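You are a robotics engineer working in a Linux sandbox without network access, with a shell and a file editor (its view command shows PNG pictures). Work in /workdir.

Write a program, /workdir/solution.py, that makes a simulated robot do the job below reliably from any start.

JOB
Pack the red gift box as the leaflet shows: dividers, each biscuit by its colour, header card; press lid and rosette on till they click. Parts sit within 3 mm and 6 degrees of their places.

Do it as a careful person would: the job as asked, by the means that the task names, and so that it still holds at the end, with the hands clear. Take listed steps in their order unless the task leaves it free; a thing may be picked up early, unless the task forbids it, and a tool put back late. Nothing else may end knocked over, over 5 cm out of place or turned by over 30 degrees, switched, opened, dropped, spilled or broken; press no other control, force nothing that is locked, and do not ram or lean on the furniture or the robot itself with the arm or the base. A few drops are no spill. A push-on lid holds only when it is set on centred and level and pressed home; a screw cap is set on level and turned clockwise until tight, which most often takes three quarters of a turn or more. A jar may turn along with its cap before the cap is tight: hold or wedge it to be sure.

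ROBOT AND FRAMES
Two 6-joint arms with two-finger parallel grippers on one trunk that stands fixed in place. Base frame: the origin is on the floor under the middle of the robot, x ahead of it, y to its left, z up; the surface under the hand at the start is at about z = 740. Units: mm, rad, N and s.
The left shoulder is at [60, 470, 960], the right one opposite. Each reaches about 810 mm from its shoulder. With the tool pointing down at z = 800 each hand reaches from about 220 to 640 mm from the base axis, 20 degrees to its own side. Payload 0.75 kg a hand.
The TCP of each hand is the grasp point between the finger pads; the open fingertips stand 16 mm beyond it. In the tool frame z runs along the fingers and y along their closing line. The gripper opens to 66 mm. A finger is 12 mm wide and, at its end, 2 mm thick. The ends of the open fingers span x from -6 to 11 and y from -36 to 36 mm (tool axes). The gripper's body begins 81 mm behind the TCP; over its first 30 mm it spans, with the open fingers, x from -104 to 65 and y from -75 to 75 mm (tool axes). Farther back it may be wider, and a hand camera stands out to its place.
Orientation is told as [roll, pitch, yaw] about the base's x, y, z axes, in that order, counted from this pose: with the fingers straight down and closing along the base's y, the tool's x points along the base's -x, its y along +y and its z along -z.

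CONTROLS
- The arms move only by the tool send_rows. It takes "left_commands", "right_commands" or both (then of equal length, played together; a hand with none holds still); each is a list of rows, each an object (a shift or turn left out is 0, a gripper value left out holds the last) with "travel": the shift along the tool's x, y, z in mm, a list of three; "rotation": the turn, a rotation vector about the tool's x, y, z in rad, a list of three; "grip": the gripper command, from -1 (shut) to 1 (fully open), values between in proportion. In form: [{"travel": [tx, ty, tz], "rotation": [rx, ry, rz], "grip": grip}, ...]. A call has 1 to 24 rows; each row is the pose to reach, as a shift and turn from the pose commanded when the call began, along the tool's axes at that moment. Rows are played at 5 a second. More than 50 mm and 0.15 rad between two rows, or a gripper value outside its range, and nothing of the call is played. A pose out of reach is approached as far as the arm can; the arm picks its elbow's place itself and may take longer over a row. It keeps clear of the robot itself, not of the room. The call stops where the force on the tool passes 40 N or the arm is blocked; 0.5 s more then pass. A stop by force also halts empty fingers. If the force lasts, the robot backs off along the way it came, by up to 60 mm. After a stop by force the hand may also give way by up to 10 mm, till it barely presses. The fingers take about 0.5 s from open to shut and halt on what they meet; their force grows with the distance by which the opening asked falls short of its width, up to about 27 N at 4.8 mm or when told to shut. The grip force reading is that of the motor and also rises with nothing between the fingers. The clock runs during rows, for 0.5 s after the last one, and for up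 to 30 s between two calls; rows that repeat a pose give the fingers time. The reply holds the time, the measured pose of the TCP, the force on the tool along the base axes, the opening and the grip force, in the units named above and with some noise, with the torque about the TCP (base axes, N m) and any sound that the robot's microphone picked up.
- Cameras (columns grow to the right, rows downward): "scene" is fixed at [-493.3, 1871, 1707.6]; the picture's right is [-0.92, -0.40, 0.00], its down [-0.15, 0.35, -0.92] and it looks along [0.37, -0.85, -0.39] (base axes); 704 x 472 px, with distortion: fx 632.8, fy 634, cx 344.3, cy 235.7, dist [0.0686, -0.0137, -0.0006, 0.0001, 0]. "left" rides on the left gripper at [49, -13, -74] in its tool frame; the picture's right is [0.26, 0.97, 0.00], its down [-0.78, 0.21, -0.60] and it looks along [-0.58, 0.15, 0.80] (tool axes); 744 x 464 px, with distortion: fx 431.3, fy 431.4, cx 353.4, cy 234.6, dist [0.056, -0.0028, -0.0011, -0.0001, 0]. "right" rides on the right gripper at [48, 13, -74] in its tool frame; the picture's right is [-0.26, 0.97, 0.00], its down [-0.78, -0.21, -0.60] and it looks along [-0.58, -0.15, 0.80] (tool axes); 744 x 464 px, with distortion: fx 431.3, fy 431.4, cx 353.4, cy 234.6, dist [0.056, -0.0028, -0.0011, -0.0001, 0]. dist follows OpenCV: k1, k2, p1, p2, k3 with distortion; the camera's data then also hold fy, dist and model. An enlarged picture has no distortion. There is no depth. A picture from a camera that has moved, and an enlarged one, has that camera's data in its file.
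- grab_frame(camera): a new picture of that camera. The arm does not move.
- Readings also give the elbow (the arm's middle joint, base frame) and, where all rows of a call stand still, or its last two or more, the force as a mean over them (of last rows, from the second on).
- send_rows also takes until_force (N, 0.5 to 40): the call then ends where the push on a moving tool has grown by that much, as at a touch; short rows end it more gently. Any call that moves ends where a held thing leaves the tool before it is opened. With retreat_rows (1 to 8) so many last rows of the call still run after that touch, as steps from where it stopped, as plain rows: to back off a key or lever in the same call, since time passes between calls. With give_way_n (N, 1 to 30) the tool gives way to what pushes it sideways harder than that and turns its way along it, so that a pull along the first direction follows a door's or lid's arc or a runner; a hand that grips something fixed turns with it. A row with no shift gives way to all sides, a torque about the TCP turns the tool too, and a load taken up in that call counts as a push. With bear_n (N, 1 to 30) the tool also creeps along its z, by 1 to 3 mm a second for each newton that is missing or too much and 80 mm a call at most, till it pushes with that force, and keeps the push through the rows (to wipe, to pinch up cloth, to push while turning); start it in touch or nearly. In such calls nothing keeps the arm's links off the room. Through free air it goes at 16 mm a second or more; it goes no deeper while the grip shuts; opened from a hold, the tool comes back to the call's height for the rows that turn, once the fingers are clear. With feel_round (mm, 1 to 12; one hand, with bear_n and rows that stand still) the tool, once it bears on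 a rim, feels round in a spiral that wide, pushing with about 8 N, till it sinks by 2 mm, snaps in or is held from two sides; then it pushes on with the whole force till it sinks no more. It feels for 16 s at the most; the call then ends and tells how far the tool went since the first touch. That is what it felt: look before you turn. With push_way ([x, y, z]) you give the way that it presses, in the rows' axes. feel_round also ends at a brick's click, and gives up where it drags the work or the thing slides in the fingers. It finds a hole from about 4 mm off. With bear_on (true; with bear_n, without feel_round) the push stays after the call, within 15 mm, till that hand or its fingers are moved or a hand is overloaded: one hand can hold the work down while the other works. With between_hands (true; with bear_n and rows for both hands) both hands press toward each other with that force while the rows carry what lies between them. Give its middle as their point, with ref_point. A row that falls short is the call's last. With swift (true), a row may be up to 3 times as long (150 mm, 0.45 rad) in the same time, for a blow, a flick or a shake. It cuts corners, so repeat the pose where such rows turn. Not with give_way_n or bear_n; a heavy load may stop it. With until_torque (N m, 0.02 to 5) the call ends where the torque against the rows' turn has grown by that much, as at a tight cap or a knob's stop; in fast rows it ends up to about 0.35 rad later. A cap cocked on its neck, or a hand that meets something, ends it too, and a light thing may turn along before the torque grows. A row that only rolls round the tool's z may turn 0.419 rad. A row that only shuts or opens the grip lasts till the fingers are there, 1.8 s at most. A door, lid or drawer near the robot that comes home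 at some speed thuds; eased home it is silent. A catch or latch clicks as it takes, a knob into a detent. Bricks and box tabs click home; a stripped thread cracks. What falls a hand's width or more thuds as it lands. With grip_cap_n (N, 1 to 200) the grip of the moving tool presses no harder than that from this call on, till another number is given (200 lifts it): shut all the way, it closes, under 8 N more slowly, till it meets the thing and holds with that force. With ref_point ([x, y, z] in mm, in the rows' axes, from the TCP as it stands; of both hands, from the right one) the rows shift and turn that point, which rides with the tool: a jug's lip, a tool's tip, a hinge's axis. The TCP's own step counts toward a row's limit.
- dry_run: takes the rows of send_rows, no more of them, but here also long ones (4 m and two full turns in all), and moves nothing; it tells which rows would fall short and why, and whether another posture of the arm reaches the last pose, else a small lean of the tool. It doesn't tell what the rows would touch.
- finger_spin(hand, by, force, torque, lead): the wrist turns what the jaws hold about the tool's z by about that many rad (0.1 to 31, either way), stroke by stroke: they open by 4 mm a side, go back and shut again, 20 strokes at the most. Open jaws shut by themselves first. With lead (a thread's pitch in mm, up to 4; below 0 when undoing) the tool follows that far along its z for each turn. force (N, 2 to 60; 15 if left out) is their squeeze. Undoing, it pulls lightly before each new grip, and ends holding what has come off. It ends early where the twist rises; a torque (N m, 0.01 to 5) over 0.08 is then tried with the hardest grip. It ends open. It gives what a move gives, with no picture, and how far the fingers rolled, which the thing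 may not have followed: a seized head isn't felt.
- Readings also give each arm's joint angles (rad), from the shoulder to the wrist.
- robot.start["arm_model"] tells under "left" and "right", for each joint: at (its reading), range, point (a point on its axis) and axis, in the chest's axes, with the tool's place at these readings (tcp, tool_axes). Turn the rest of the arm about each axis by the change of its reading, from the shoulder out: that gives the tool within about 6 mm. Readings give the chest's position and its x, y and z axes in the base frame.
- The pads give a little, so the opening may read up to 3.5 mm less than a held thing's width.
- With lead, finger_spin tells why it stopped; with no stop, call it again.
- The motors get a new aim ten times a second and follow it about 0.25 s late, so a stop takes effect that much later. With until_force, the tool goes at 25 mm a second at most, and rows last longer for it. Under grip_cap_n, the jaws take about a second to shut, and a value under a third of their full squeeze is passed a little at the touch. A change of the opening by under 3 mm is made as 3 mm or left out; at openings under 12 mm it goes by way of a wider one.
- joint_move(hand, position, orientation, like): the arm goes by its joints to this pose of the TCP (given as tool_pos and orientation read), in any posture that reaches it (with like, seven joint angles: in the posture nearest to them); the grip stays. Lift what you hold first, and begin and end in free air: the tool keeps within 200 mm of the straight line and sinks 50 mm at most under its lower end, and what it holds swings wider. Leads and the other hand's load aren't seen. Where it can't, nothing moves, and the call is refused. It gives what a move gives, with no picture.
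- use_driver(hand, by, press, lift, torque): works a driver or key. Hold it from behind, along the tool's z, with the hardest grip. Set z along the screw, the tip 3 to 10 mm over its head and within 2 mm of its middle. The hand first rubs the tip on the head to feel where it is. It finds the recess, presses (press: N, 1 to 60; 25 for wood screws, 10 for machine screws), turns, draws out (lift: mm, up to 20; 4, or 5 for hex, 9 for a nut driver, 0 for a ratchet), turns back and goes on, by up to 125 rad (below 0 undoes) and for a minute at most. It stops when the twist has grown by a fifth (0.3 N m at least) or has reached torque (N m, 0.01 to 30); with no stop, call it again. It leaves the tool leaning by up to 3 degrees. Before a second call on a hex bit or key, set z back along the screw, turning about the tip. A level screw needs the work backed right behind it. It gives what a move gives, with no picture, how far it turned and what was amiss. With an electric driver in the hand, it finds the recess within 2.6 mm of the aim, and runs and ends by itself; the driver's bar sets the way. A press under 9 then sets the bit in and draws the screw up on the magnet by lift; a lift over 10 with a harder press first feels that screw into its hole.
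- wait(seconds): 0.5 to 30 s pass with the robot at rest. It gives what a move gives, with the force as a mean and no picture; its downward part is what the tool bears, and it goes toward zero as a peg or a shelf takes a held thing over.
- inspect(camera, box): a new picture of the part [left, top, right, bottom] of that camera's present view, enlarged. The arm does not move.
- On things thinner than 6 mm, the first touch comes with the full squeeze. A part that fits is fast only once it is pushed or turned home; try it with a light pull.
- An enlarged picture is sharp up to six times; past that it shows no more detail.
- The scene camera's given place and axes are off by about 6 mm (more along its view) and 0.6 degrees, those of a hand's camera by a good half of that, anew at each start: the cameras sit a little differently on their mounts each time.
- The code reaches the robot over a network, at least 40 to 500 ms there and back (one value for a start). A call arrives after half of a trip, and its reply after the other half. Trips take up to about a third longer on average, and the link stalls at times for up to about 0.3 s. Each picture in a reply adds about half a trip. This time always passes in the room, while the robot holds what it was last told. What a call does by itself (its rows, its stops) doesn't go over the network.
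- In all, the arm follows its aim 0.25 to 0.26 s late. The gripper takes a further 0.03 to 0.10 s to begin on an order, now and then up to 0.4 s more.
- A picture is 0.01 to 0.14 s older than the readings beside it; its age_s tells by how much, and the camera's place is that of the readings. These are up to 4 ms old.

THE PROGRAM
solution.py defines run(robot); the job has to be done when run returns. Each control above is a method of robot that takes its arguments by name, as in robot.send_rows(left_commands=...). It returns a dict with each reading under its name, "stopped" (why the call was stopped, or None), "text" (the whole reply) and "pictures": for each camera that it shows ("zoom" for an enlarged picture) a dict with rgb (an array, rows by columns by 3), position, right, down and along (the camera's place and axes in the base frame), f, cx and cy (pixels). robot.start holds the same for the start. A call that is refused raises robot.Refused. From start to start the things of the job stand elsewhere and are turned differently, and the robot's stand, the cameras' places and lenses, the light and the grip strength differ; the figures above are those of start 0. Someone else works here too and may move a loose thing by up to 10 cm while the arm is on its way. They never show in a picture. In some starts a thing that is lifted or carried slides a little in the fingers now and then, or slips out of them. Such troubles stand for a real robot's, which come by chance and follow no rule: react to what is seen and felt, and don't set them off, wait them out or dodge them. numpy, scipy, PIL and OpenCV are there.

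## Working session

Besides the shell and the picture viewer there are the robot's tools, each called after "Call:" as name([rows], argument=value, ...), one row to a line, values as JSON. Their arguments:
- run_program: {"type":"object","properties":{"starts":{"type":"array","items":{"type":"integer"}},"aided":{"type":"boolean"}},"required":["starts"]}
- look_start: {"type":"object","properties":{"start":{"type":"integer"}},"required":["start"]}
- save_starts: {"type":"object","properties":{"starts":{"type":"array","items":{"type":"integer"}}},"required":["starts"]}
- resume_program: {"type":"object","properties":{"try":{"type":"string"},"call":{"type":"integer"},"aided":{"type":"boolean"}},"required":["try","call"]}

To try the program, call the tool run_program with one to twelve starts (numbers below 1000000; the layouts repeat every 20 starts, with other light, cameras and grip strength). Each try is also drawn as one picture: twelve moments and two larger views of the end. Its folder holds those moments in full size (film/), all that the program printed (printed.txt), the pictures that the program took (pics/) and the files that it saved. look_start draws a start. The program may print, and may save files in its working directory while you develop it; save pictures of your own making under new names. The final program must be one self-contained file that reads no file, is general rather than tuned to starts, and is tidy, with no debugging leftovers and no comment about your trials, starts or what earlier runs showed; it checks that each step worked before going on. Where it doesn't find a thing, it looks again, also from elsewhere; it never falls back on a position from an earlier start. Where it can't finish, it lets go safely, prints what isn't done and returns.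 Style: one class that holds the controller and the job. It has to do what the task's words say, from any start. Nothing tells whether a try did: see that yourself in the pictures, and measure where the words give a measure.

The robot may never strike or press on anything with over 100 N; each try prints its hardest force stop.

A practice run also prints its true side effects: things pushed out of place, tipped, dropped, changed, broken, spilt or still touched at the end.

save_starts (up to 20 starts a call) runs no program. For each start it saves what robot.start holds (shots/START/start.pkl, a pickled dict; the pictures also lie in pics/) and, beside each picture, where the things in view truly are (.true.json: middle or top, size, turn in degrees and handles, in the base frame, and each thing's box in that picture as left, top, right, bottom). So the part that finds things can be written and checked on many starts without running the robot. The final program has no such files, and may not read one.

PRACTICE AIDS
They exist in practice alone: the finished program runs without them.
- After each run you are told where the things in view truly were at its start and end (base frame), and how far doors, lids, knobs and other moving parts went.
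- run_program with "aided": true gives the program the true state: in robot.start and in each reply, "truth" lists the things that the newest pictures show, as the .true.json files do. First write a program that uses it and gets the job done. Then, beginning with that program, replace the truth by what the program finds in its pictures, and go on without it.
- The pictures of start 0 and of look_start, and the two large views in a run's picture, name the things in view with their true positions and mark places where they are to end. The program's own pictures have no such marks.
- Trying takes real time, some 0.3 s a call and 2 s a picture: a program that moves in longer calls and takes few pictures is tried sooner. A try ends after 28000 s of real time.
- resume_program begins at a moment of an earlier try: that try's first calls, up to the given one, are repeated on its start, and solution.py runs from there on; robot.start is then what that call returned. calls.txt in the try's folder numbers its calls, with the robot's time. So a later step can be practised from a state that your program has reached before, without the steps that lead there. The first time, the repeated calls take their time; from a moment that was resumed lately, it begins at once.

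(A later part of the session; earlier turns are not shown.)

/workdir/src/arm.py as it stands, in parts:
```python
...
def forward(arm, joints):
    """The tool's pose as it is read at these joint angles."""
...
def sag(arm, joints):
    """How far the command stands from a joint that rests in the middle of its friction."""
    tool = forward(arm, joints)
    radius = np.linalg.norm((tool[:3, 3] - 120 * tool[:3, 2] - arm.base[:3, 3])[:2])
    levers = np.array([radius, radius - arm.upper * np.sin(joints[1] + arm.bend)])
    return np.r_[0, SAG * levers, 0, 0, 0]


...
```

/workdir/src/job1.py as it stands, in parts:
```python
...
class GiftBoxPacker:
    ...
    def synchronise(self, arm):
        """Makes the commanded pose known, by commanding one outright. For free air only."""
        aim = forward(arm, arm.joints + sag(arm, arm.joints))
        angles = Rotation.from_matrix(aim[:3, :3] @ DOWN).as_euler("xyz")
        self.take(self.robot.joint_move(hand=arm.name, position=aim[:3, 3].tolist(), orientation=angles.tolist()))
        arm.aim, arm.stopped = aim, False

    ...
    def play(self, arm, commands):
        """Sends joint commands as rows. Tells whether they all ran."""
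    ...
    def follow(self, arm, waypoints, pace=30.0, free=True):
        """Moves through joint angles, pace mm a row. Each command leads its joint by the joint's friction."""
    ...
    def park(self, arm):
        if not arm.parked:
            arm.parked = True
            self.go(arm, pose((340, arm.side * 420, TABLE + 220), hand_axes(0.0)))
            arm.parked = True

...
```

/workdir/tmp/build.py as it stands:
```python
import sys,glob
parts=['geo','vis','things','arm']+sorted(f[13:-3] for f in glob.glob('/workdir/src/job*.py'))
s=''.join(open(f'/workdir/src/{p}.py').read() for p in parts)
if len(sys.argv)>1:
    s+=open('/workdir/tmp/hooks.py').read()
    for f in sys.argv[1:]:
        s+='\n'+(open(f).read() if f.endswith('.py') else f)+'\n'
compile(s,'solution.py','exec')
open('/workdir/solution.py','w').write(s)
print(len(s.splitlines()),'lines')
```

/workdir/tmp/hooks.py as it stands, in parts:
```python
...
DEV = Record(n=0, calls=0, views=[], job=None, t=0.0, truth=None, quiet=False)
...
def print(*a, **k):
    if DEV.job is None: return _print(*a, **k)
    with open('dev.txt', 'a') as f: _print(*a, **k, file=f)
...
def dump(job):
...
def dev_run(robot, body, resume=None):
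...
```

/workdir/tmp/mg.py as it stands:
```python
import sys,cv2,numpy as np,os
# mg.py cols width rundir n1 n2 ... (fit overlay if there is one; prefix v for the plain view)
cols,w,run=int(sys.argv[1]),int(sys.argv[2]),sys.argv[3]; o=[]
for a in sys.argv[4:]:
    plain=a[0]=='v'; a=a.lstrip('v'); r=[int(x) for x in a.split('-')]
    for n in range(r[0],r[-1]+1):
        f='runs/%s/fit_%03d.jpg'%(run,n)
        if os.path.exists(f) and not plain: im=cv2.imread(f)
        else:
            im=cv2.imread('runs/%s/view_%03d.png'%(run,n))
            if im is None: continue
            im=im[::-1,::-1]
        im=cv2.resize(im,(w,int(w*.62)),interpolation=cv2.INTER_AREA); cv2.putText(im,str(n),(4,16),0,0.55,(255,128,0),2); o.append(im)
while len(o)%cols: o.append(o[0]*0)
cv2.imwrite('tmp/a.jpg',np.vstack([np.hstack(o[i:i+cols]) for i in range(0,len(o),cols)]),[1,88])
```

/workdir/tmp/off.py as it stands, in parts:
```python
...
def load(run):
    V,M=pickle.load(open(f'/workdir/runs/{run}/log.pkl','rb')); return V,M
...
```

Call:
run_program(starts=[47,38,66,54,42,52], aided=true)

```text
start 47: the program ran to its end; ended at 368 s after 185 calls; force stops 0; side effects: none; picture: runs/040_start47/film.png
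truly, at the start (base frame, mm): long divider middle [414.0, -250.0, 762.0], turned -90.0 degrees; long divider middle [446.0, -250.0, 762.0], turned -90.0 degrees; short divider middle [318.0, -250.0, 762.0], turned -90.0 degrees; short divider middle [350.0, -250.0, 762.0], turned -90.0 degrees; short divider middle [382.0, -250.0, 762.0], turned -90.0 degrees; iced biscuit middle [501.0, 345.0, 752.0], turned -136.0 degrees; iced biscuit middle [440.0, 210.0, 752.0], turned -41.0 degrees; iced biscuit middle [436.0, 276.0, 752.0], turned -24.0 degrees; iced biscuit middle [431.0, 412.0, 752.0], turned 38.0 degrees; iced biscuit middle [506.0, 280.0, 752.0], turned 29.0 degrees; iced biscuit middle [498.0, 411.0, 752.0], turned 166.0 degrees; iced biscuit middle [435.0, 342.0, 752.0], turned -43.0 degrees; iced biscuit middle [569.0, 282.0, 752.0], turned -89.0 degrees; iced biscuit middle [569.0, 346.0, 752.0], turned 130.0 degrees; iced biscuit middle [504.0, 210.0, 752.0], turned -110.0 degrees; iced biscuit middle [572.0, 213.0, 752.0], turned -118.0 degrees
truly, at the end (base frame, mm): long divider middle [414.0, -250.0, 762.0], turned -90.0 degrees; long divider middle [446.0, -250.0, 762.0], turned -90.0 degrees; short divider middle [318.0, -250.0, 762.0], turned -90.0 degrees; short divider middle [350.0, -250.0, 762.0], turned -90.0 degrees; short divider middle [382.0, -250.0, 762.0], turned -90.0 degrees; iced biscuit middle [501.0, 345.0, 752.0], turned -136.0 degrees; iced biscuit middle [440.0, 210.0, 752.0], turned -41.0 degrees; iced biscuit middle [436.0, 276.0, 752.0], turned -24.0 degrees; iced biscuit middle [431.0, 412.0, 752.0], turned 38.0 degrees; iced biscuit middle [506.0, 280.0, 752.0], turned 29.0 degrees; iced biscuit middle [498.0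, 411.0, 752.0], turned 166.0 degrees; iced biscuit middle [435.0, 342.0, 752.0], turned -43.0 degrees; iced biscuit middle [569.0, 282.0, 752.0], turned -89.0 degrees; iced biscuit middle [569.0, 346.0, 752.0], turned 130.0 degrees; iced biscuit middle [504.0, 210.0, 752.0], turned -110.0 degrees; iced biscuit middle [572.0, 213.0, 752.0], turned -118.0 degrees

start 38: the program ran to its end; ended at 359 s after 208 calls; force stops 0; side effects: gift card is still touched; picture: runs/040_start38/film.png
truly, at the start (base frame, mm): long divider middle [464.0, -250.0, 762.0], turned -90.0 degrees; long divider middle [496.0, -250.0, 762.0], turned -90.0 degrees; short divider middle [368.0, -250.0, 762.0], turned -90.0 degrees; short divider middle [400.0, -250.0, 762.0], turned -90.0 degrees; short divider middle [432.0, -250.0, 762.0], turned -90.0 degrees; iced biscuit middle [483.0, 343.0, 752.0], turned -128.0 degrees; iced biscuit middle [441.0, 201.0, 752.0], turned -33.0 degrees; iced biscuit middle [427.0, 266.0, 752.0], turned -16.0 degrees; iced biscuit middle [405.0, 400.0, 752.0], turned 45.0 degrees; iced biscuit middle [496.0, 280.0, 752.0], turned 37.0 degrees; iced biscuit middle [471.0, 408.0, 752.0], turned 174.0 degrees; iced biscuit middle [417.0, 331.0, 752.0], turned -35.0 degrees; iced biscuit middle [559.0, 289.0, 752.0], turned -82.0 degrees; iced biscuit middle [550.0, 353.0, 752.0], turned 138.0 degrees; iced biscuit middle [504.0, 210.0, 752.0], turned -103.0 degrees; iced biscuit middle [570.0, 222.0, 752.0], turned -110.0 degrees
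truly, at the end (base frame, mm): long divider middle [464.0, -250.0, 762.0], turned -90.0 degrees; long divider middle [496.0, -250.0, 762.0], turned -90.0 degrees; short divider middle [368.0, -250.0, 762.0], turned -90.0 degrees; short divider middle [400.0, -250.0, 762.0], turned -90.0 degrees; short divider middle [432.0, -250.0, 762.0], turned -90.0 degrees; iced biscuit middle [483.0, 343.0, 752.0], turned -128.0 degrees; iced biscuit middle [441.0, 201.0, 752.0], turned -33.0 degrees; iced biscuit middle [427.0, 266.0, 752.0], turned -16.0 degrees; iced biscuit middle [405.0, 400.0, 752.0], turned 45.0 degrees; iced biscuit middle [496.0, 280.0, 752.0], turned 37.0 degrees; iced biscuit middle [471.0, 408.0, 752.0], turned 174.0 degrees; iced biscuit middle [417.0, 331.0, 752.0], turned -35.0 degrees; iced biscuit middle [559.0, 289.0, 752.0], turned -82.0 degrees; iced biscuit middle [550.0, 353.0, 752.0], turned 138.0 degrees; iced biscuit middle [504.0, 210.0, 752.0], turned -103.0 degrees; iced biscuit middle [570.0, 222.0, 752.0], turned -110.0 degrees
EXC RuntimeError('the card could not be set down')

start 66: the program ran to its end; ended at 263 s after 154 calls; force stops 1, the hardest at 40 N; side effects: none; picture: runs/040_start66/film.png
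truly, at the start (base frame, mm): long divider middle [464.0, -300.0, 762.0], turned -90.0 degrees; long divider middle [496.0, -300.0, 762.0], turned -90.0 degrees; short divider middle [368.0, -300.0, 762.0], turned -90.0 degrees; short divider middle [400.0, -300.0, 762.0], turned -90.0 degrees; short divider middle [432.0, -300.0, 762.0], turned -90.0 degrees; iced biscuit middle [472.0, 256.0, 752.0], turned -147.0 degrees; iced biscuit middle [386.0, 135.0, 752.0], turned -52.0 degrees; iced biscuit middle [394.0, 200.0, 752.0], turned -35.0 degrees; iced biscuit middle [416.0, 335.0, 752.0], turned 27.0 degrees; iced biscuit middle [463.0, 191.0, 752.0], turned 18.0 degrees; iced biscuit middle [482.0, 321.0, 752.0], turned 155.0 degrees; iced biscuit middle [406.0, 266.0, 752.0], turned -54.0 degrees; iced biscuit middle [526.0, 180.0, 752.0], turned -101.0 degrees; iced biscuit middle [538.0, 244.0, 752.0], turned 119.0 degrees; iced biscuit middle [448.0, 122.0, 752.0], turned -121.0 degrees; iced biscuit middle [515.0, 112.0, 752.0], turned -129.0 degrees
truly, at the end (base frame, mm): long divider middle [464.0, -300.0, 762.0], turned -90.0 degrees; long divider middle [496.0, -300.0, 762.0], turned -90.0 degrees; short divider middle [368.0, -300.0, 762.0], turned -90.0 degrees; short divider middle [400.0, -300.0, 762.0], turned -90.0 degrees; short divider middle [432.0, -300.0, 762.0], turned -90.0 degrees; iced biscuit middle [472.0, 256.0, 752.0], turned -147.0 degrees; iced biscuit middle [386.0, 135.0, 752.0], turned -52.0 degrees; iced biscuit middle [394.0, 200.0, 752.0], turned -35.0 degrees; iced biscuit middle [416.0, 335.0, 752.0], turned 27.0 degrees; iced biscuit middle [463.0, 191.0, 752.0], turned 18.0 degrees; iced biscuit middle [482.0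, 321.0, 752.0], turned 155.0 degrees; iced biscuit middle [406.0, 266.0, 752.0], turned -54.0 degrees; iced biscuit middle [526.0, 180.0, 752.0], turned -101.0 degrees; iced biscuit middle [538.0, 244.0, 752.0], turned 119.0 degrees; iced biscuit middle [448.0, 122.0, 752.0], turned -121.0 degrees; iced biscuit middle [515.0, 112.0, 752.0], turned -129.0 degrees

start 54: the program ran to its end; ended at 318 s after 158 calls; force stops 0; side effects: none; picture: runs/040_start54/film.png
truly, at the start (base frame, mm): long divider middle [414.0, -300.0, 762.0], turned -90.0 degrees; long divider middle [446.0, -300.0, 762.0], turned -90.0 degrees; short divider middle [318.0, -300.0, 762.0], turned -90.0 degrees; short divider middle [350.0, -300.0, 762.0], turned -90.0 degrees; short divider middle [382.0, -300.0, 762.0], turned -90.0 degrees; iced biscuit middle [496.0, 279.0, 752.0], turned -133.0 degrees; iced biscuit middle [442.0, 141.0, 752.0], turned -38.0 degrees; iced biscuit middle [435.0, 207.0, 752.0], turned -21.0 degrees; iced biscuit middle [423.0, 342.0, 752.0], turned 40.0 degrees; iced biscuit middle [504.0, 215.0, 752.0], turned 32.0 degrees; iced biscuit middle [490.0, 345.0, 752.0], turned 169.0 degrees; iced biscuit middle [430.0, 273.0, 752.0], turned -40.0 degrees; iced biscuit middle [567.0, 219.0, 752.0], turned -87.0 degrees; iced biscuit middle [564.0, 283.0, 752.0], turned 133.0 degrees; iced biscuit middle [506.0, 144.0, 752.0], turned -107.0 degrees; iced biscuit middle [573.0, 151.0, 752.0], turned -115.0 degrees
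truly, at the end (base frame, mm): long divider middle [414.0, -300.0, 762.0], turned -90.0 degrees; long divider middle [446.0, -300.0, 762.0], turned -90.0 degrees; short divider middle [318.0, -300.0, 762.0], turned -90.0 degrees; short divider middle [350.0, -300.0, 762.0], turned -90.0 degrees; short divider middle [382.0, -300.0, 762.0], turned -90.0 degrees; iced biscuit middle [496.0, 279.0, 752.0], turned -133.0 degrees; iced biscuit middle [442.0, 141.0, 752.0], turned -38.0 degrees; iced biscuit middle [435.0, 207.0, 752.0], turned -21.0 degrees; iced biscuit middle [423.0, 342.0, 752.0], turned 40.0 degrees; iced biscuit middle [504.0, 215.0, 752.0], turned 32.0 degrees; iced biscuit middle [490.0, 345.0, 752.0], turned 169.0 degrees; iced biscuit middle [430.0, 273.0, 752.0], turned -40.0 degrees; iced biscuit middle [567.0, 219.0, 752.0], turned -87.0 degrees; iced biscuit middle [564.0, 283.0, 752.0], turned 133.0 degrees; iced biscuit middle [506.0, 144.0, 752.0], turned -107.0 degrees; iced biscuit middle [573.0, 151.0, 752.0], turned -115.0 degrees

start 42: the program ran to its end; ended at 249 s after 141 calls; force stops 0; side effects: none; picture: runs/040_start42/film.png
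truly, at the start (base frame, mm): long divider middle [364.0, -200.0, 762.0], turned -90.0 degrees; long divider middle [396.0, -200.0, 762.0], turned -90.0 degrees; short divider middle [268.0, -200.0, 762.0], turned -90.0 degrees; short divider middle [300.0, -200.0, 762.0], turned -90.0 degrees; short divider middle [332.0, -200.0, 762.0], turned -90.0 degrees; iced biscuit middle [372.0, 402.0, 752.0], turned -127.0 degrees; iced biscuit middle [331.0, 259.0, 752.0], turned -32.0 degrees; iced biscuit middle [317.0, 324.0, 752.0], turned -16.0 degrees; iced biscuit middle [293.0, 458.0, 752.0], turned 46.0 degrees; iced biscuit middle [386.0, 338.0, 752.0], turned 37.0 degrees; iced biscuit middle [360.0, 467.0, 752.0], turned 174.0 degrees; iced biscuit middle [307.0, 389.0, 752.0], turned -34.0 degrees; iced biscuit middle [449.0, 349.0, 752.0], turned -81.0 degrees; iced biscuit middle [439.0, 412.0, 752.0], turned 138.0 degrees; iced biscuit middle [394.0, 268.0, 752.0], turned -102.0 degrees; iced biscuit middle [461.0, 281.0, 752.0], turned -110.0 degrees
truly, at the end (base frame, mm): long divider middle [364.0, -200.0, 762.0], turned -90.0 degrees; long divider middle [396.0, -200.0, 762.0], turned -90.0 degrees; short divider middle [268.0, -200.0, 762.0], turned -90.0 degrees; short divider middle [300.0, -200.0, 762.0], turned -90.0 degrees; short divider middle [332.0, -200.0, 762.0], turned -90.0 degrees; iced biscuit middle [372.0, 402.0, 752.0], turned -127.0 degrees; iced biscuit middle [331.0, 259.0, 752.0], turned -32.0 degrees; iced biscuit middle [317.0, 324.0, 752.0], turned -16.0 degrees; iced biscuit middle [293.0, 458.0, 752.0], turned 46.0 degrees; iced biscuit middle [386.0, 338.0, 752.0], turned 37.0 degrees; iced biscuit middle [360.0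, 467.0, 752.0], turned 174.0 degrees; iced biscuit middle [307.0, 389.0, 752.0], turned -34.0 degrees; iced biscuit middle [449.0, 349.0, 752.0], turned -81.0 degrees; iced biscuit middle [439.0, 412.0, 752.0], turned 138.0 degrees; iced biscuit middle [394.0, 268.0, 752.0], turned -102.0 degrees; iced biscuit middle [461.0, 281.0, 752.0], turned -110.0 degrees

start 52: the program ran to its end; ended at 229 s after 131 calls; force stops 0; side effects: none; picture: runs/040_start52/film.png
truly, at the start (base frame, mm): long divider middle [414.0, -400.0, 762.0], turned -90.0 degrees; long divider middle [446.0, -400.0, 762.0], turned -90.0 degrees; short divider middle [318.0, -400.0, 762.0], turned -90.0 degrees; short divider middle [350.0, -400.0, 762.0], turned -90.0 degrees; short divider middle [382.0, -400.0, 762.0], turned -90.0 degrees; iced biscuit middle [479.0, 212.0, 752.0], turned -153.0 degrees; iced biscuit middle [380.0, 102.0, 752.0], turned -58.0 degrees; iced biscuit middle [396.0, 166.0, 752.0], turned -41.0 degrees; iced biscuit middle [433.0, 297.0, 752.0], turned 20.0 degrees; iced biscuit middle [463.0, 149.0, 752.0], turned 12.0 degrees; iced biscuit middle [496.0, 276.0, 752.0], turned 149.0 degrees; iced biscuit middle [415.0, 229.0, 752.0], turned -60.0 degrees; iced biscuit middle [525.0, 131.0, 752.0], turned -107.0 degrees; iced biscuit middle [544.0, 192.0, 752.0], turned 112.0 degrees; iced biscuit middle [441.0, 82.0, 752.0], turned -128.0 degrees; iced biscuit middle [506.0, 64.0, 752.0], turned -136.0 degrees
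truly, at the end (base frame, mm): long divider middle [414.0, -400.0, 762.0], turned -90.0 degrees; long divider middle [446.0, -400.0, 762.0], turned -90.0 degrees; short divider middle [318.0, -400.0, 762.0], turned -90.0 degrees; short divider middle [350.0, -400.0, 762.0], turned -90.0 degrees; short divider middle [382.0, -400.0, 762.0], turned -90.0 degrees; iced biscuit middle [479.0, 212.0, 752.0], turned -153.0 degrees; iced biscuit middle [380.0, 102.0, 752.0], turned -58.0 degrees; iced biscuit middle [396.0, 166.0, 752.0], turned -41.0 degrees; iced biscuit middle [433.0, 297.0, 752.0], turned 20.0 degrees; iced biscuit middle [463.0, 149.0, 752.0], turned 12.0 degrees; iced biscuit middle [496.0, 276.0, 752.0], turned 149.0 degrees; iced biscuit middle [415.0, 229.0, 752.0], turned -60.0 degrees; iced biscuit middle [525.0, 131.0, 752.0], turned -107.0 degrees; iced biscuit middle [544.0, 192.0, 752.0], turned 112.0 degrees; iced biscuit middle [441.0, 82.0, 752.0], turned -128.0 degrees; iced biscuit middle [506.0, 64.0, 752.0], turned -136.0 degrees
```

```bash
cd /workdir; for s in 47 38 66 54 42 52; do echo "-- $s"; grep "PICK\|WAY\|SINKS\|PRESS\|LEFT\|Troub\|stopped" runs/040_start$s/dev.txt | sed 's/ call.*//; s/   */ /g' | cut -c1-80 | tr '\n' ';'; echo; done; sed -n '/PICK card/,$p' runs/040_start38/dev.txt | cut -c1-150 | head -60
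```

```text
-- 47
PICK card None left cost 7.3 at [324.34 -0.48] to [79.28 0. 38. ] offset -22.0 t; WAY (0.24, -1); SINKS 9 False height 15.8; WAY (0.24, -1); SINKS 9 True height 11.1; LEFT card True [0.4 0.2 -0.4 | -0.0 0.1 -0.2] ;PICK lid None right cost 2.5 at [ 630.93 -313.86] to [ 0. 0. 37.5] offset 0.0 ti;Trouble: the lid is not where it was;PICK lid None right cost 2.2 at [ 607.43 -402.61] to [ 0. 0. 37.5] offset 0.0 ti; SINKS -4 True height 0.6; ; PRESS 1 [-7. -9. 17.]; LEFT lid True [1.0 -0.1 -0.7 | 0.1 0.2 -0.1] ;
-- 38
PICK card None right cost 10.3 at [370.07 -7.17] to [75.27 -0. 36.76] offset -22; WAY (0.36, -1);Trouble: the card is not seen in the hand; WAY (0.36, -1); SINKS 9 False height 11.6; WAY (0.36, -1);Trouble: the card is not seen in the hand; WAY (0.36, -1);Trouble: the card is not seen in the hand; WAY (0.36, -1);Trouble: the card is not seen in the hand; WAY (0.36, -1); SINKS 9 False height 11.0; WAY (0.36, -1); SINKS 9 False height 12.3; WAY (0.36, -1); SINKS 9 False height 13.3; WAY (0.36, -1); SINKS 9 False height 11.1; WAY (0.36, -1); SINKS 9 False height 10.2;Trouble: the card does not go in;
-- 66
PICK card None right cost 8.1 at [369.78 -55.77] to [75.27 0. 36.76] offset -22.; WAY (0.36, -1); SINKS 9 False height 15.9; WAY (0.36, -1);Trouble: the card is not seen in the hand; WAY (0.36, -1); SINKS 9 True height 11.7; LEFT card True [2.2 0.5 -0.6 | 0.1 2.9 0.1] ;PICK lid None right cost 1.9 at [ 635.03 -331.02] to [ 0. 0. 37.5] offset 0.0 ti; SINKS -4 True height 0.5; ; PRESS 2 [-8. -6. 0.]; LEFT lid True [0.2 -0.7 -0.2 | 0.3 0.1 -0.1] ;
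-- 54
PICK card None right cost 5.4 at [326.68 -58.13] to [87.6 0. 39. ] offset -22.0 ; WAY (0.0, -1); SINKS 9 False height 15.9; WAY (0.0, -1); SINKS 9 True height 8.6; SINKS 0 True height 3.2; LEFT card True [0.2 0.6 -0.2 | 0.0 0.1 0.0] ;PICK lid None right cost 1.4 at [ 549.63 -308.03] to [ 0. 0. 37.5] offset 0.0 ti; SINKS -4 True height 1.6; ; PRESS 1 [-10. -9. 17.]; LEFT lid True [0.4 -0.6 -0.2 | 0.2 0.3 0.0] ;
-- 42
PICK card None left cost 2.4 at [276.62 46.68] to [87.6 0. 39. ] offset -22.0 ti; WAY (0.0, -1); SINKS 9 True height 11.2; SINKS 0 True height 0.1; LEFT card True [1.4 0.1 0.1 | 0.2 0.1 -0.3] ;PICK lid None right cost 1.9 at [ 618.37 -263.07] to [ 0. 0. 37.5] offset 0.0 ti; SINKS -4 True height 0.8; ; PRESS 1 [-4. -6. 17.]; LEFT lid True [0.4 -0.5 -0.5 | 0.2 0.2 0.2] ;
-- 52
PICK card None right cost 2.3 at [ 325.74 -157.9 ] to [87.6 0. 39. ] offset -22.; WAY (0.0, -1); SINKS 9 True height 11.9; SINKS 0 True height -0.4; LEFT card True [-1.1 -0.4 -0.5 | -0.1 -3.6 -0.0] ;PICK lid None right cost 1.0 at [ 561.74 -421.9 ] to [ 0. 0. 37.5] offset 0.0 ti; SINKS -4 True height 0.3; ; PRESS 1 [-8. -7. 15.]; LEFT lid True [-0.0 -0.6 -1.1 | 0.4 0.1 -0.5] ;
PICK card None right cost 10.3 at [370.07  -7.17]  to [75.27 -0.   36.76] offset -22.0 tilt 0.60 call 65 view 29
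   sight True v29 146/146 rest 171/244 s9 101% in box [-159.6 -0.3 43.0 | 0.0 -0.1 0.0] 
   slide True [-0.9 -0.3 0.8 | -0.1 -0.1 0.2] [ 0. -1. -0.] gap 15.8 call 71
   settle 0 True [-0.9 -0.3 0.8 | -0.1 -0.1 0.2]
   slide True [0.2 -0.9 0.9 | -0.0 -0.2 0.2] [ 3.  3. -2.] gap 15.8 call 72
   settle 1 True [0.3 -0.1 0.6 | 0.3 -0.2 -0.1]
   slide True [0.2 -1.2 -3.0 | -0.3 -0.1 0.1] [ 2.  1. -1.] gap 1.3 call 75
   WAY (0.36, -1)
   sight False v31 17/240 rest 104/124 s7 7% in box [74.7 -3.8 86.5 | 8.6 -20.8 1.7] in hand [0.4 -0.0 0.7 | 0.0 0.0 0.0]
Trouble: the card is not seen in the hand
   slide True [-0.8 -1.1 -5.6 | -0.5 0.4 -0.1] [-5. -2. -3.] gap 1.3 call 80
   WAY (0.36, -1)
   sight True v33 116/218 rest 125/131 s6 40% in box [73.3 -3.1 85.3 | 8.1 -20.5 1.6] in hand [2.2 -0.0 0.5 | -0.0 0.3 0.0]
   slide True [-0.2 -2.3 -3.1 | -0.4 0.4 -0.2] [ 8.  4. -2.] gap 1.3 call 85
   settle 1 True [-0.9 1.0 -2.2 | -0.1 -0.3 0.3]
   sight False v35 39/164 rest 130/133 s9 11% in box [72.5 -1.1 59.4 | 8.5 -20.9 1.9] in hand [2.2 -0.0 0.5 | -0.0 0.3 0.0]
   settle 2 True [-0.1 0.5 -1.2 | 0.3 -0.4 0.1]
   slide True [0.4 -0.3 1.8 | -0.2 -0.1 -0.1] [-4. -4.  0.] gap 1.3 call 91
   settle 0 True [0.4 -0.3 1.8 | -0.2 -0.1 -0.1]
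   slide True [0.3 0.1 -1.5 | 0.2 0.0 0.1] [18.  9. -3.] gap 1.3 call 92
   slide True [-0.1 -1.6 0.0 | -0.0 0.0 -0.1] [ 0. -0. -1.] gap 1.3 call 93
   settle 7 True [-0.1 -0.9 0.2 | -0.1 -0.8 -0.1]
   slide True [0.1 -0.4 2.4 | 0.1 -0.1 0.1] [-16. -10.  -2.] gap 1.3 call 101
   sight False v37 35/139 rest 104/105 s17 22% in box [75.4 -0.4 48.3 | 0.1 -20.7 0.0] in hand [2.2 -0.0 0.5 | -0.0 0.3 0.0]
   SINKS 9 False height 11.6
   slide True [-0.6 -0.9 -3.9 | -0.2 0.3 0.0] [-8. -4. -2.] gap 1.3 call 104
   WAY (0.36, -1)
   sight False v39 13/239 rest 125/131 s11 2% in box [72.7 -2.9 82.2 | 8.3 -20.3 1.7] in hand [2.2 -0.0 0.5 | 0.0 0.3 0.0]
Trouble: the card is not seen in the hand
   slide True [-0.5 -1.2 -3.7 | -0.3 0.3 -0.1] [ 7.  4. -3.] gap 1.3 call 108
   WAY (0.36, -1)
   sight False v41 14/235 rest 120/126 s4 6% in box [71.8 -0.9 90.2 | 8.6 -20.9 1.8] in hand [2.2 -0.0 0.5 | 0.0 0.3 0.0]
Trouble: the card is not seen in the hand
   slide True [-0.7 -0.2 -1.7 | -0.2 0.0 -0.3] [-2. -2. -3.] gap 1.3 call 113
   WAY (0.36, -1)
   sight False v43 19/237 rest 117/125 s3 6% in box [73.6 -1.9 89.3 | 8.5 -20.9 1.6] in hand [2.2 -0.0 0.5 | 0.0 0.3 0.0]
Trouble: the card is not seen in the hand
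   slide True [0.1 -0.8 -3.5 | -0.3 0.1 -0.0] [13.  7. -3.] gap 1.3 call 118
   WAY (0.36, -1)
   sight True v45 116/216 rest 126/131 s6 49% in box [73.4 -0.4 87.8 | 8.5 -20.4 1.7] in hand [2.8 -0.1 -0.7 | 0.0 0.4 0.0]
   slide True [-1.7 -0.7 -3.9 | -0.3 0.6 0.1] [-7. -2. -1.] gap 1.3 call 123
   settle 1 True [-0.8 0.2 -2.1 | 0.1 0.1 0.2]
   sight False v47 33/172 rest 130/132 s4 10% in box [72.4 -1.8 59.5 | 8.6 -20.4 1.7] in hand [2.8 -0.0 -0.7 | 0.0 0.4 0.0]
   settle 2 True [0.2 -0.4 -0.9 | -0.0 0.0 0.0]
   slide True [0.6 -0.6 -0.8 | -0.1 -0.0 -0.1] [ 4.  3. -2.] gap 1.3 call 129
   settle 0 True [0.6 -0.6 -0.8 | -0.1 -0.0 -0.1]
   slide True [0.8 1.2 -0.1 | 0.1 -0.1 0.1] [15.  8. -4.] gap 1.3 call 130
   slide True [0.2 -1.1 0.2 | -0.0 -0.1 -0.0] [-5. -3. -1.] gap 1.3 call 131
   settle 3 True [-0.2 -0.4 0.9 | -0.3 -0.7 -0.1]
   slide True [0.1 -0.8 2.0 | -0.0 -0.1 -0.1] [ 8.  6. -0.] gap 1.3 call 135
   sight False v49 36/133 rest 99/100 s15 22% in box [75.5 -0.8 47.7 | -0.0 -20.8 -0.1] in hand [2.8 -0.0 -0.7 | 0.0 0.4 0.0]
   SINKS 9 False height 11.0
   slide True [0.5 -1.3 -0.5 | -0.1 -0.0 -0.2] [-2. -2. -1.] gap 1.3 call 138
   WAY (0.36, -1)
   sight True v51 118/216 rest 126/129 s3 48% in box [74.2 0.0 87.4 | 8.8 -20.9 1.9] in hand [2.9 -0.1 -0.6 | 0.0 0.3 -0.0]
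   slide True [1.6 -0.8 -0.6 | -0.1 -0.1 -0.1] [16.  8. -2.] gap 1.3 call 142
   settle 1 True [0.2 -0.6 -1.2 | -0.1 0.3 -0.1]
   sight False v53 48/179 rest 128/131 s6 15% in box [73.6 -2.8 60.2 | 8.3 -20.3 1.4] in hand [2.9 -0.0 -0.6 | 0.0 0.3 -0.0]
   settle 1 True [0.5 -0.4 -0.3 | -0.1 0.3 -0.0]
   slide True [0.8 -0.7 -1.2 | 0.0 -0.1 -0.3] [ 4.  2. -2.] gap 1.3 call 147
```

```bash
cd /workdir; for s in 47 54 66; do echo "-- $s"; sed -n '/WAY/,/SINKS/p' runs/040_start$s/dev.txt | cut -c1-150 | head -14; done; python tmp/mg.py 3 620 040_start38 v31 v32 v33 v35 v37 v38
```

```text
-- 47
   WAY (0.24, -1)
   sight True v31 185/216 rest 114/116 s2 81% in box [78.5 2.5 86.5 | -21.2 12.5 177.4] in hand [-0.4 0.0 -0.0 | -0.1 0.2 -0.0]
   slide True [0.4 -0.8 -0.3 | -0.0 -0.1 -0.2] [ 5. -3. -1.] gap 1.5 call 85
   settle 0 True [0.4 -0.8 -0.3 | -0.0 -0.1 -0.2]
   sight True v33 135/169 rest 85/104 s4 72% in box [78.4 1.6 62.6 | -21.6 13.1 177.0] in hand [-0.1 0.1 0.1 | -0.1 0.4 0.0]
   settle 7 True [-0.6 0.1 -3.8 | -0.0 -0.4 -0.1]
   slide True [-0.3 -0.9 2.0 | 0.0 -0.1 -0.1] [ 2. -1. -1.] gap 1.5 call 95
   settle 0 True [-0.3 -0.9 2.0 | 0.0 -0.1 -0.1]
   slide True [-0.6 0.3 -2.0 | 0.3 -0.0 0.1] [-5.  4. -3.] gap 1.5 call 96
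   slide True [1.1 -1.0 5.0 | -0.2 -0.2 -0.1] [ 2. -1.  1.] gap 1.5 call 97
   settle 1 True [-0.4 -0.3 1.9 | -0.2 0.1 -0.1]
   slide True [0.3 -0.5 6.0 | -0.1 -0.4 -0.2] [ 1. -1. -0.] gap 1.5 call 99
   sight True v35 115/127 rest 70/72 s3 87% in box [79.8 -1.6 53.5 | -22.1 0.8 178.0] in hand [-0.2 0.1 0.1 | -0.1 0.1 0.0]
   slide True [0.2 -0.9 7.9 | -0.4 -0.2 0.2] [-15.  13.   1.] gap 1.5 call 102
-- 54
   WAY (0.0, -1)
   sight True v31 222/220 rest 89/102 s4 101% in box [86.8 -0.9 90.9 | 8.7 -0.2 0.4] in hand [-1.0 -0.0 0.2 | -0.0 -0.2 0.0]
   slide True [-0.3 -0.3 0.1 | 0.1 0.1 -0.1] [-2. -1. -0.] gap 1.2 call 80
   settle 0 True [-0.3 -0.3 0.1 | 0.1 0.1 -0.1]
   sight True v33 216/211 rest 91/97 s4 102% in box [87.3 -2.5 64.3 | 8.7 -0.1 -0.0] in hand [-0.4 -0.1 0.5 | 0.0 -0.1 -0.0]
   settle 0 True [-0.3 -0.4 0.1 | 0.1 -0.1 -0.0]
   slide True [1.6 1.0 6.8 | 0.3 -0.6 0.3] [-18.  -8.   2.] gap 1.2 call 83
   settle 1 True [0.1 -0.2 0.7 | -0.3 0.0 0.5]
   slide True [-0.6 -0.1 -7.2 | -0.1 0.5 -0.0] [19. 10. -4.] gap 1.2 call 85
   slide True [0.9 -0.4 3.6 | 0.0 -0.2 -0.2] [-17.  -8.  -0.] gap 1.2 call 86
   settle 3 True [0.7 -0.6 0.9 | 0.1 -0.5 0.0]
   slide True [1.9 0.5 5.7 | 0.7 -0.3 -0.2] [18.  8.  4.] gap 1.2 call 90
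   sight True v35 156/152 rest 81/85 s3 102% in box [89.2 2.6 54.4 | 0.8 -0.2 0.1] in hand [-0.2 -0.0 0.7 | 0.0 -0.1 0.0]
   slide True [2.1 1.2 9.0 | 0.9 -0.5 -0.2] [11.  4.  5.] gap 1.2 call 93
-- 66
   WAY (0.36, -1)
   sight True v31 109/216 rest 52/49 s5 51% in box [73.2 -0.9 86.8 | 5.4 -20.5 0.9] in hand [1.2 -0.0 1.9 | -0.0 3.2 -0.0]
   slide True [-0.5 -0.6 1.2 | -0.2 -0.1 -0.0] [-10.  -5.  -1.] gap 1.4 call 82
   settle 0 True [-0.5 -0.6 1.2 | -0.2 -0.1 -0.0]
   sight False v33 59/143 rest 47/43 s2 14% in box [73.0 -2.9 62.7 | 8.3 -20.7 1.6] in hand [1.2 -0.0 1.9 | -0.0 3.2 -0.0]
   settle 1 True [-0.4 -0.0 1.6 | -0.1 -0.3 0.2]
   slide True [0.1 0.7 1.2 | -0.1 -0.2 0.2] [10.  7. -0.] gap 1.4 call 86
   settle 0 True [0.1 0.7 1.2 | -0.1 -0.2 0.2]
   slide True [-0.6 2.3 -0.4 | 0.4 -0.0 0.2] [15. 10. -0.] gap 1.4 call 87
   slide True [1.2 3.7 9.7 | 0.4 -0.8 0.3] [1. 1. 4.] gap 1.4 call 88
   settle 1 True [-0.4 0.1 0.7 | -0.0 -0.2 0.0]
   slide True [1.0 1.1 6.3 | 0.4 -0.5 0.1] [ 1. -1.  4.] gap 1.4 call 90
   sight False v35 39/118 rest 38/40 s11 30% in box [76.5 1.3 52.3 | 0.4 -21.1 -0.0] in hand [1.2 -0.0 1.9 | -0.0 3.2 -0.0]
   SINKS 9 False height 15.9
```

View /workdir/tmp/a.jpg

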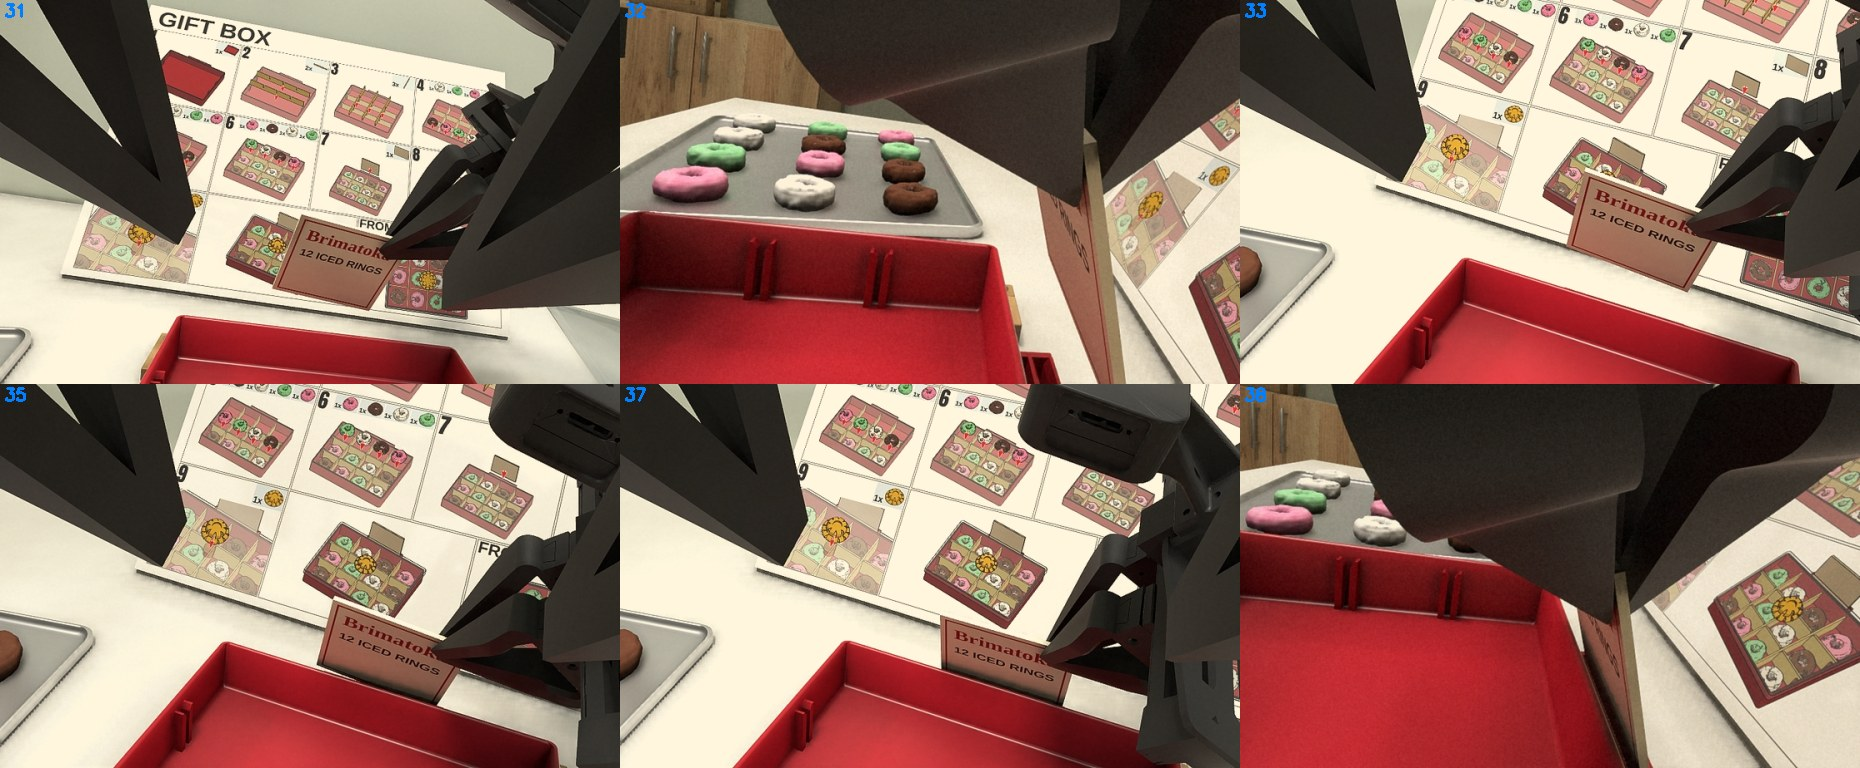

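```bash
cd /workdir; cat > tmp/exp2.py <<'E'
def trial(job):
    for arm in job.arms: job.synchronise(arm)
    job.park(job.left); arm = job.right; rng = np.random.default_rng(1); LOG = []
    def raw(cmds, tag):
        before = arm.joints.copy(); job.play(arm, cmds); LOG.append((tag, before, np.array(cmds), arm.joints.copy(), DEV.t, sag(arm, arm.joints)))
    for base in ([0.75, 1.02, 0.6 + arm.bend, 0.2, 1.0, 0.0], [0.75, 0.55, 1.4 + arm.bend, 0.2, 0.9, 0.0]):
        base = np.array(base) - (0, 0.12, 0, 0, 0, 0)
        print(forward(arm, base)[:3, 3])
        job.follow(arm, [base])
        c0 = base + sag(arm, base)
        raw([c0] * 3, 'c')
        for j, amp, step in ((1, 0.044, 0.004), (2, 0.024, 0.003)):
            for rep in range(2):
                for a in [*np.arange(0, amp + 1e-6, step), *np.arange(0, -amp - 1e-6, -step)]:
                    raw([c0 + a * np.eye(6)[j]] * 2, 'ramp%d' % j)
            for k in range(16):
                a = (-1) ** k * (amp - 0.008); n = (1, 3, 6, 12)[k // 4]
                raw([c0 + a * np.eye(6)[j]] * n, 'jump%d' % j)
    pickle.dump(LOG, open('fr.pkl', 'wb'))
def run(robot): dev_run(robot, trial)
E
python tmp/build.py tmp/exp2.py
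```

```text
2175 lines
```

Call:
run_program(starts=[54], aided=true)

```text
start 54: the program ran to its end; ended at 363 s after 239 calls; force stops 0; side effects: none; picture: runs/041_start54/film.png
truly, at the start (base frame, mm): long divider middle [414.0, -300.0, 762.0], turned -90.0 degrees; long divider middle [446.0, -300.0, 762.0], turned -90.0 degrees; short divider middle [318.0, -300.0, 762.0], turned -90.0 degrees; short divider middle [350.0, -300.0, 762.0], turned -90.0 degrees; short divider middle [382.0, -300.0, 762.0], turned -90.0 degrees; iced biscuit middle [496.0, 279.0, 752.0], turned -133.0 degrees; iced biscuit middle [442.0, 141.0, 752.0], turned -38.0 degrees; iced biscuit middle [435.0, 207.0, 752.0], turned -21.0 degrees; iced biscuit middle [423.0, 342.0, 752.0], turned 40.0 degrees; iced biscuit middle [504.0, 215.0, 752.0], turned 32.0 degrees; iced biscuit middle [490.0, 345.0, 752.0], turned 169.0 degrees; iced biscuit middle [430.0, 273.0, 752.0], turned -40.0 degrees; iced biscuit middle [567.0, 219.0, 752.0], turned -87.0 degrees; iced biscuit middle [564.0, 283.0, 752.0], turned 133.0 degrees; iced biscuit middle [506.0, 144.0, 752.0], turned -107.0 degrees; iced biscuit middle [573.0, 151.0, 752.0], turned -115.0 degrees
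truly, at the end (base frame, mm): long divider middle [414.0, -300.0, 762.0], turned -90.0 degrees; long divider middle [446.0, -300.0, 762.0], turned -90.0 degrees; short divider middle [318.0, -300.0, 762.0], turned -90.0 degrees; short divider middle [350.0, -300.0, 762.0], turned -90.0 degrees; short divider middle [382.0, -300.0, 762.0], turned -90.0 degrees; iced biscuit middle [496.0, 279.0, 752.0], turned -133.0 degrees; iced biscuit middle [442.0, 141.0, 752.0], turned -38.0 degrees; iced biscuit middle [435.0, 207.0, 752.0], turned -21.0 degrees; iced biscuit middle [423.0, 342.0, 752.0], turned 40.0 degrees; iced biscuit middle [504.0, 215.0, 752.0], turned 32.0 degrees; iced biscuit middle [490.0, 345.0, 752.0], turned 169.0 degrees; iced biscuit middle [430.0, 273.0, 752.0], turned -40.0 degrees; iced biscuit middle [567.0, 219.0, 752.0], turned -87.0 degrees; iced biscuit middle [564.0, 283.0, 752.0], turned 133.0 degrees; iced biscuit middle [506.0, 144.0, 752.0], turned -107.0 degrees; iced biscuit middle [573.0, 151.0, 752.0], turned -115.0 degrees
```

```bash
cd /workdir; cat > tmp/c6.py <<'E'
import pickle,numpy as np
L=pickle.load(open('runs/041_start54/fr.pkl','rb'))
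out=[];last=None
for tag,b,c,a,t,s in L:
    if tag=='c': c0=c[0]; b0=a; print(); print('BASE'); continue
    j=int(tag[-1])
    if tag!=last: print(); print(tag,end=': '); last=tag
    if tag[0]=='r': print('%d>%.1f'%(round(1e3*(c[-1,j]-c0[j])),1e3*(a[j]-c0[j]+s[j])),end=' ')
    else: print('%.1f'%(1e3*(c[-1,j]-s[j]-a[j])),end=' ')
E
python tmp/c6.py; head -3 runs/041_start54/dev.txt
```

```text
BASE

ramp1: 0>3.5 4>3.9 8>2.1 12>1.7 16>2.8 20>3.7 24>4.7 28>4.4 32>9.8 36>18.9 40>21.0 44>24.2 0>17.7 -4>11.7 -8>11.7 -12>10.0 -16>2.6 -20>1.8 -24>0.4 -28>-3.5 -32>-5.3 -36>-12.3 -40>-14.2 -44>-15.1 0>-15.2 4>-14.5 8>-14.2 12>-8.7 16>-3.6 20>-2.6 24>4.1 28>10.6 32>11.0 36>16.2 40>25.7 44>24.9 0>26.5 -4>21.7 -8>14.7 -12>13.6 -16>11.7 -20>5.3 -24>2.7 -28>-5.2 -32>-7.6 -36>-14.3 -40>-13.1 -44>-21.1 
jump1: 26.1 -15.5 24.3 -20.9 20.2 -21.9 20.9 -28.3 22.4 -17.4 22.8 -25.4 14.4 -26.4 14.0 -29.1 
ramp2: 0>-3.0 3>-5.3 6>-1.3 9>12.1 12>8.6 15>9.5 18>23.3 21>26.4 24>28.9 0>-0.3 -3>-8.7 -6>-10.8 -9>-11.4 -12>-11.3 -15>-15.7 -18>-14.2 -21>-22.3 -24>-34.0 0>1.7 3>2.8 6>-0.6 9>14.3 12>13.1 15>25.9 18>24.5 21>25.1 24>26.2 0>7.2 -3>-3.5 -6>-6.6 -9>-6.6 -12>-4.5 -15>-5.7 -18>-19.6 -21>-20.8 -24>-23.1 
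jump2: 5.3 -6.5 2.9 -2.8 -1.7 -6.0 3.6 -9.0 0.5 -8.1 -1.7 3.5 4.8 0.7 7.6 -4.8 
BASE

ramp1: 0>-2.1 4>-1.9 8>-2.9 12>-1.8 16>-1.5 20>-0.2 24>8.2 28>9.5 32>9.3 36>18.7 40>21.1 44>22.5 0>16.0 -4>15.7 -8>7.1 -12>6.4 -16>2.4 -20>-3.3 -24>-5.9 -28>-13.3 -32>-15.7 -36>-16.9 -40>-22.5 -44>-24.6 0>-19.7 4>-15.2 8>-10.8 12>-9.3 16>1.6 20>1.9 24>1.5 28>10.6 32>12.2 36>13.0 40>19.7 44>21.9 0>18.6 -4>13.1 -8>10.9 -12>5.6 -16>3.6 -20>0.3 -24>-5.5 -28>-9.0 -32>-15.7 -36>-17.1 -40>-17.7 -44>-21.9 
jump1: 20.2 -26.0 15.6 -20.8 16.9 -20.8 19.3 -19.2 18.7 -18.9 18.5 -16.6 18.5 -17.3 24.4 -16.3 
ramp2: 0>2.9 3>2.6 6>4.6 9>9.6 12>11.7 15>11.7 18>17.6 21>18.9 24>19.2 0>6.1 -3>1.8 -6>-3.6 -9>-5.1 -12>-15.3 -15>-16.0 -18>-15.8 -21>-17.1 -24>-19.3 0>-6.8 3>2.5 6>3.4 9>6.6 12>7.0 15>8.5 18>13.4 21>17.9 24>19.1 0>8.8 -3>-0.8 -6>-2.4 -9>-3.6 -12>-6.8 -15>-13.2 -18>-13.5 -21>-14.2 -24>-19.4 
jump2: 4.3 -11.8 3.1 -7.3 0.9 -7.5 2.7 -3.0 7.3 -10.2 2.8 -0.3 3.5 -7.6 1.8 -4.7 [517.52   1.68 885.66]
[ 399.5  -111.42  883.8 ]
calls 239 views 0 cpu 1
```

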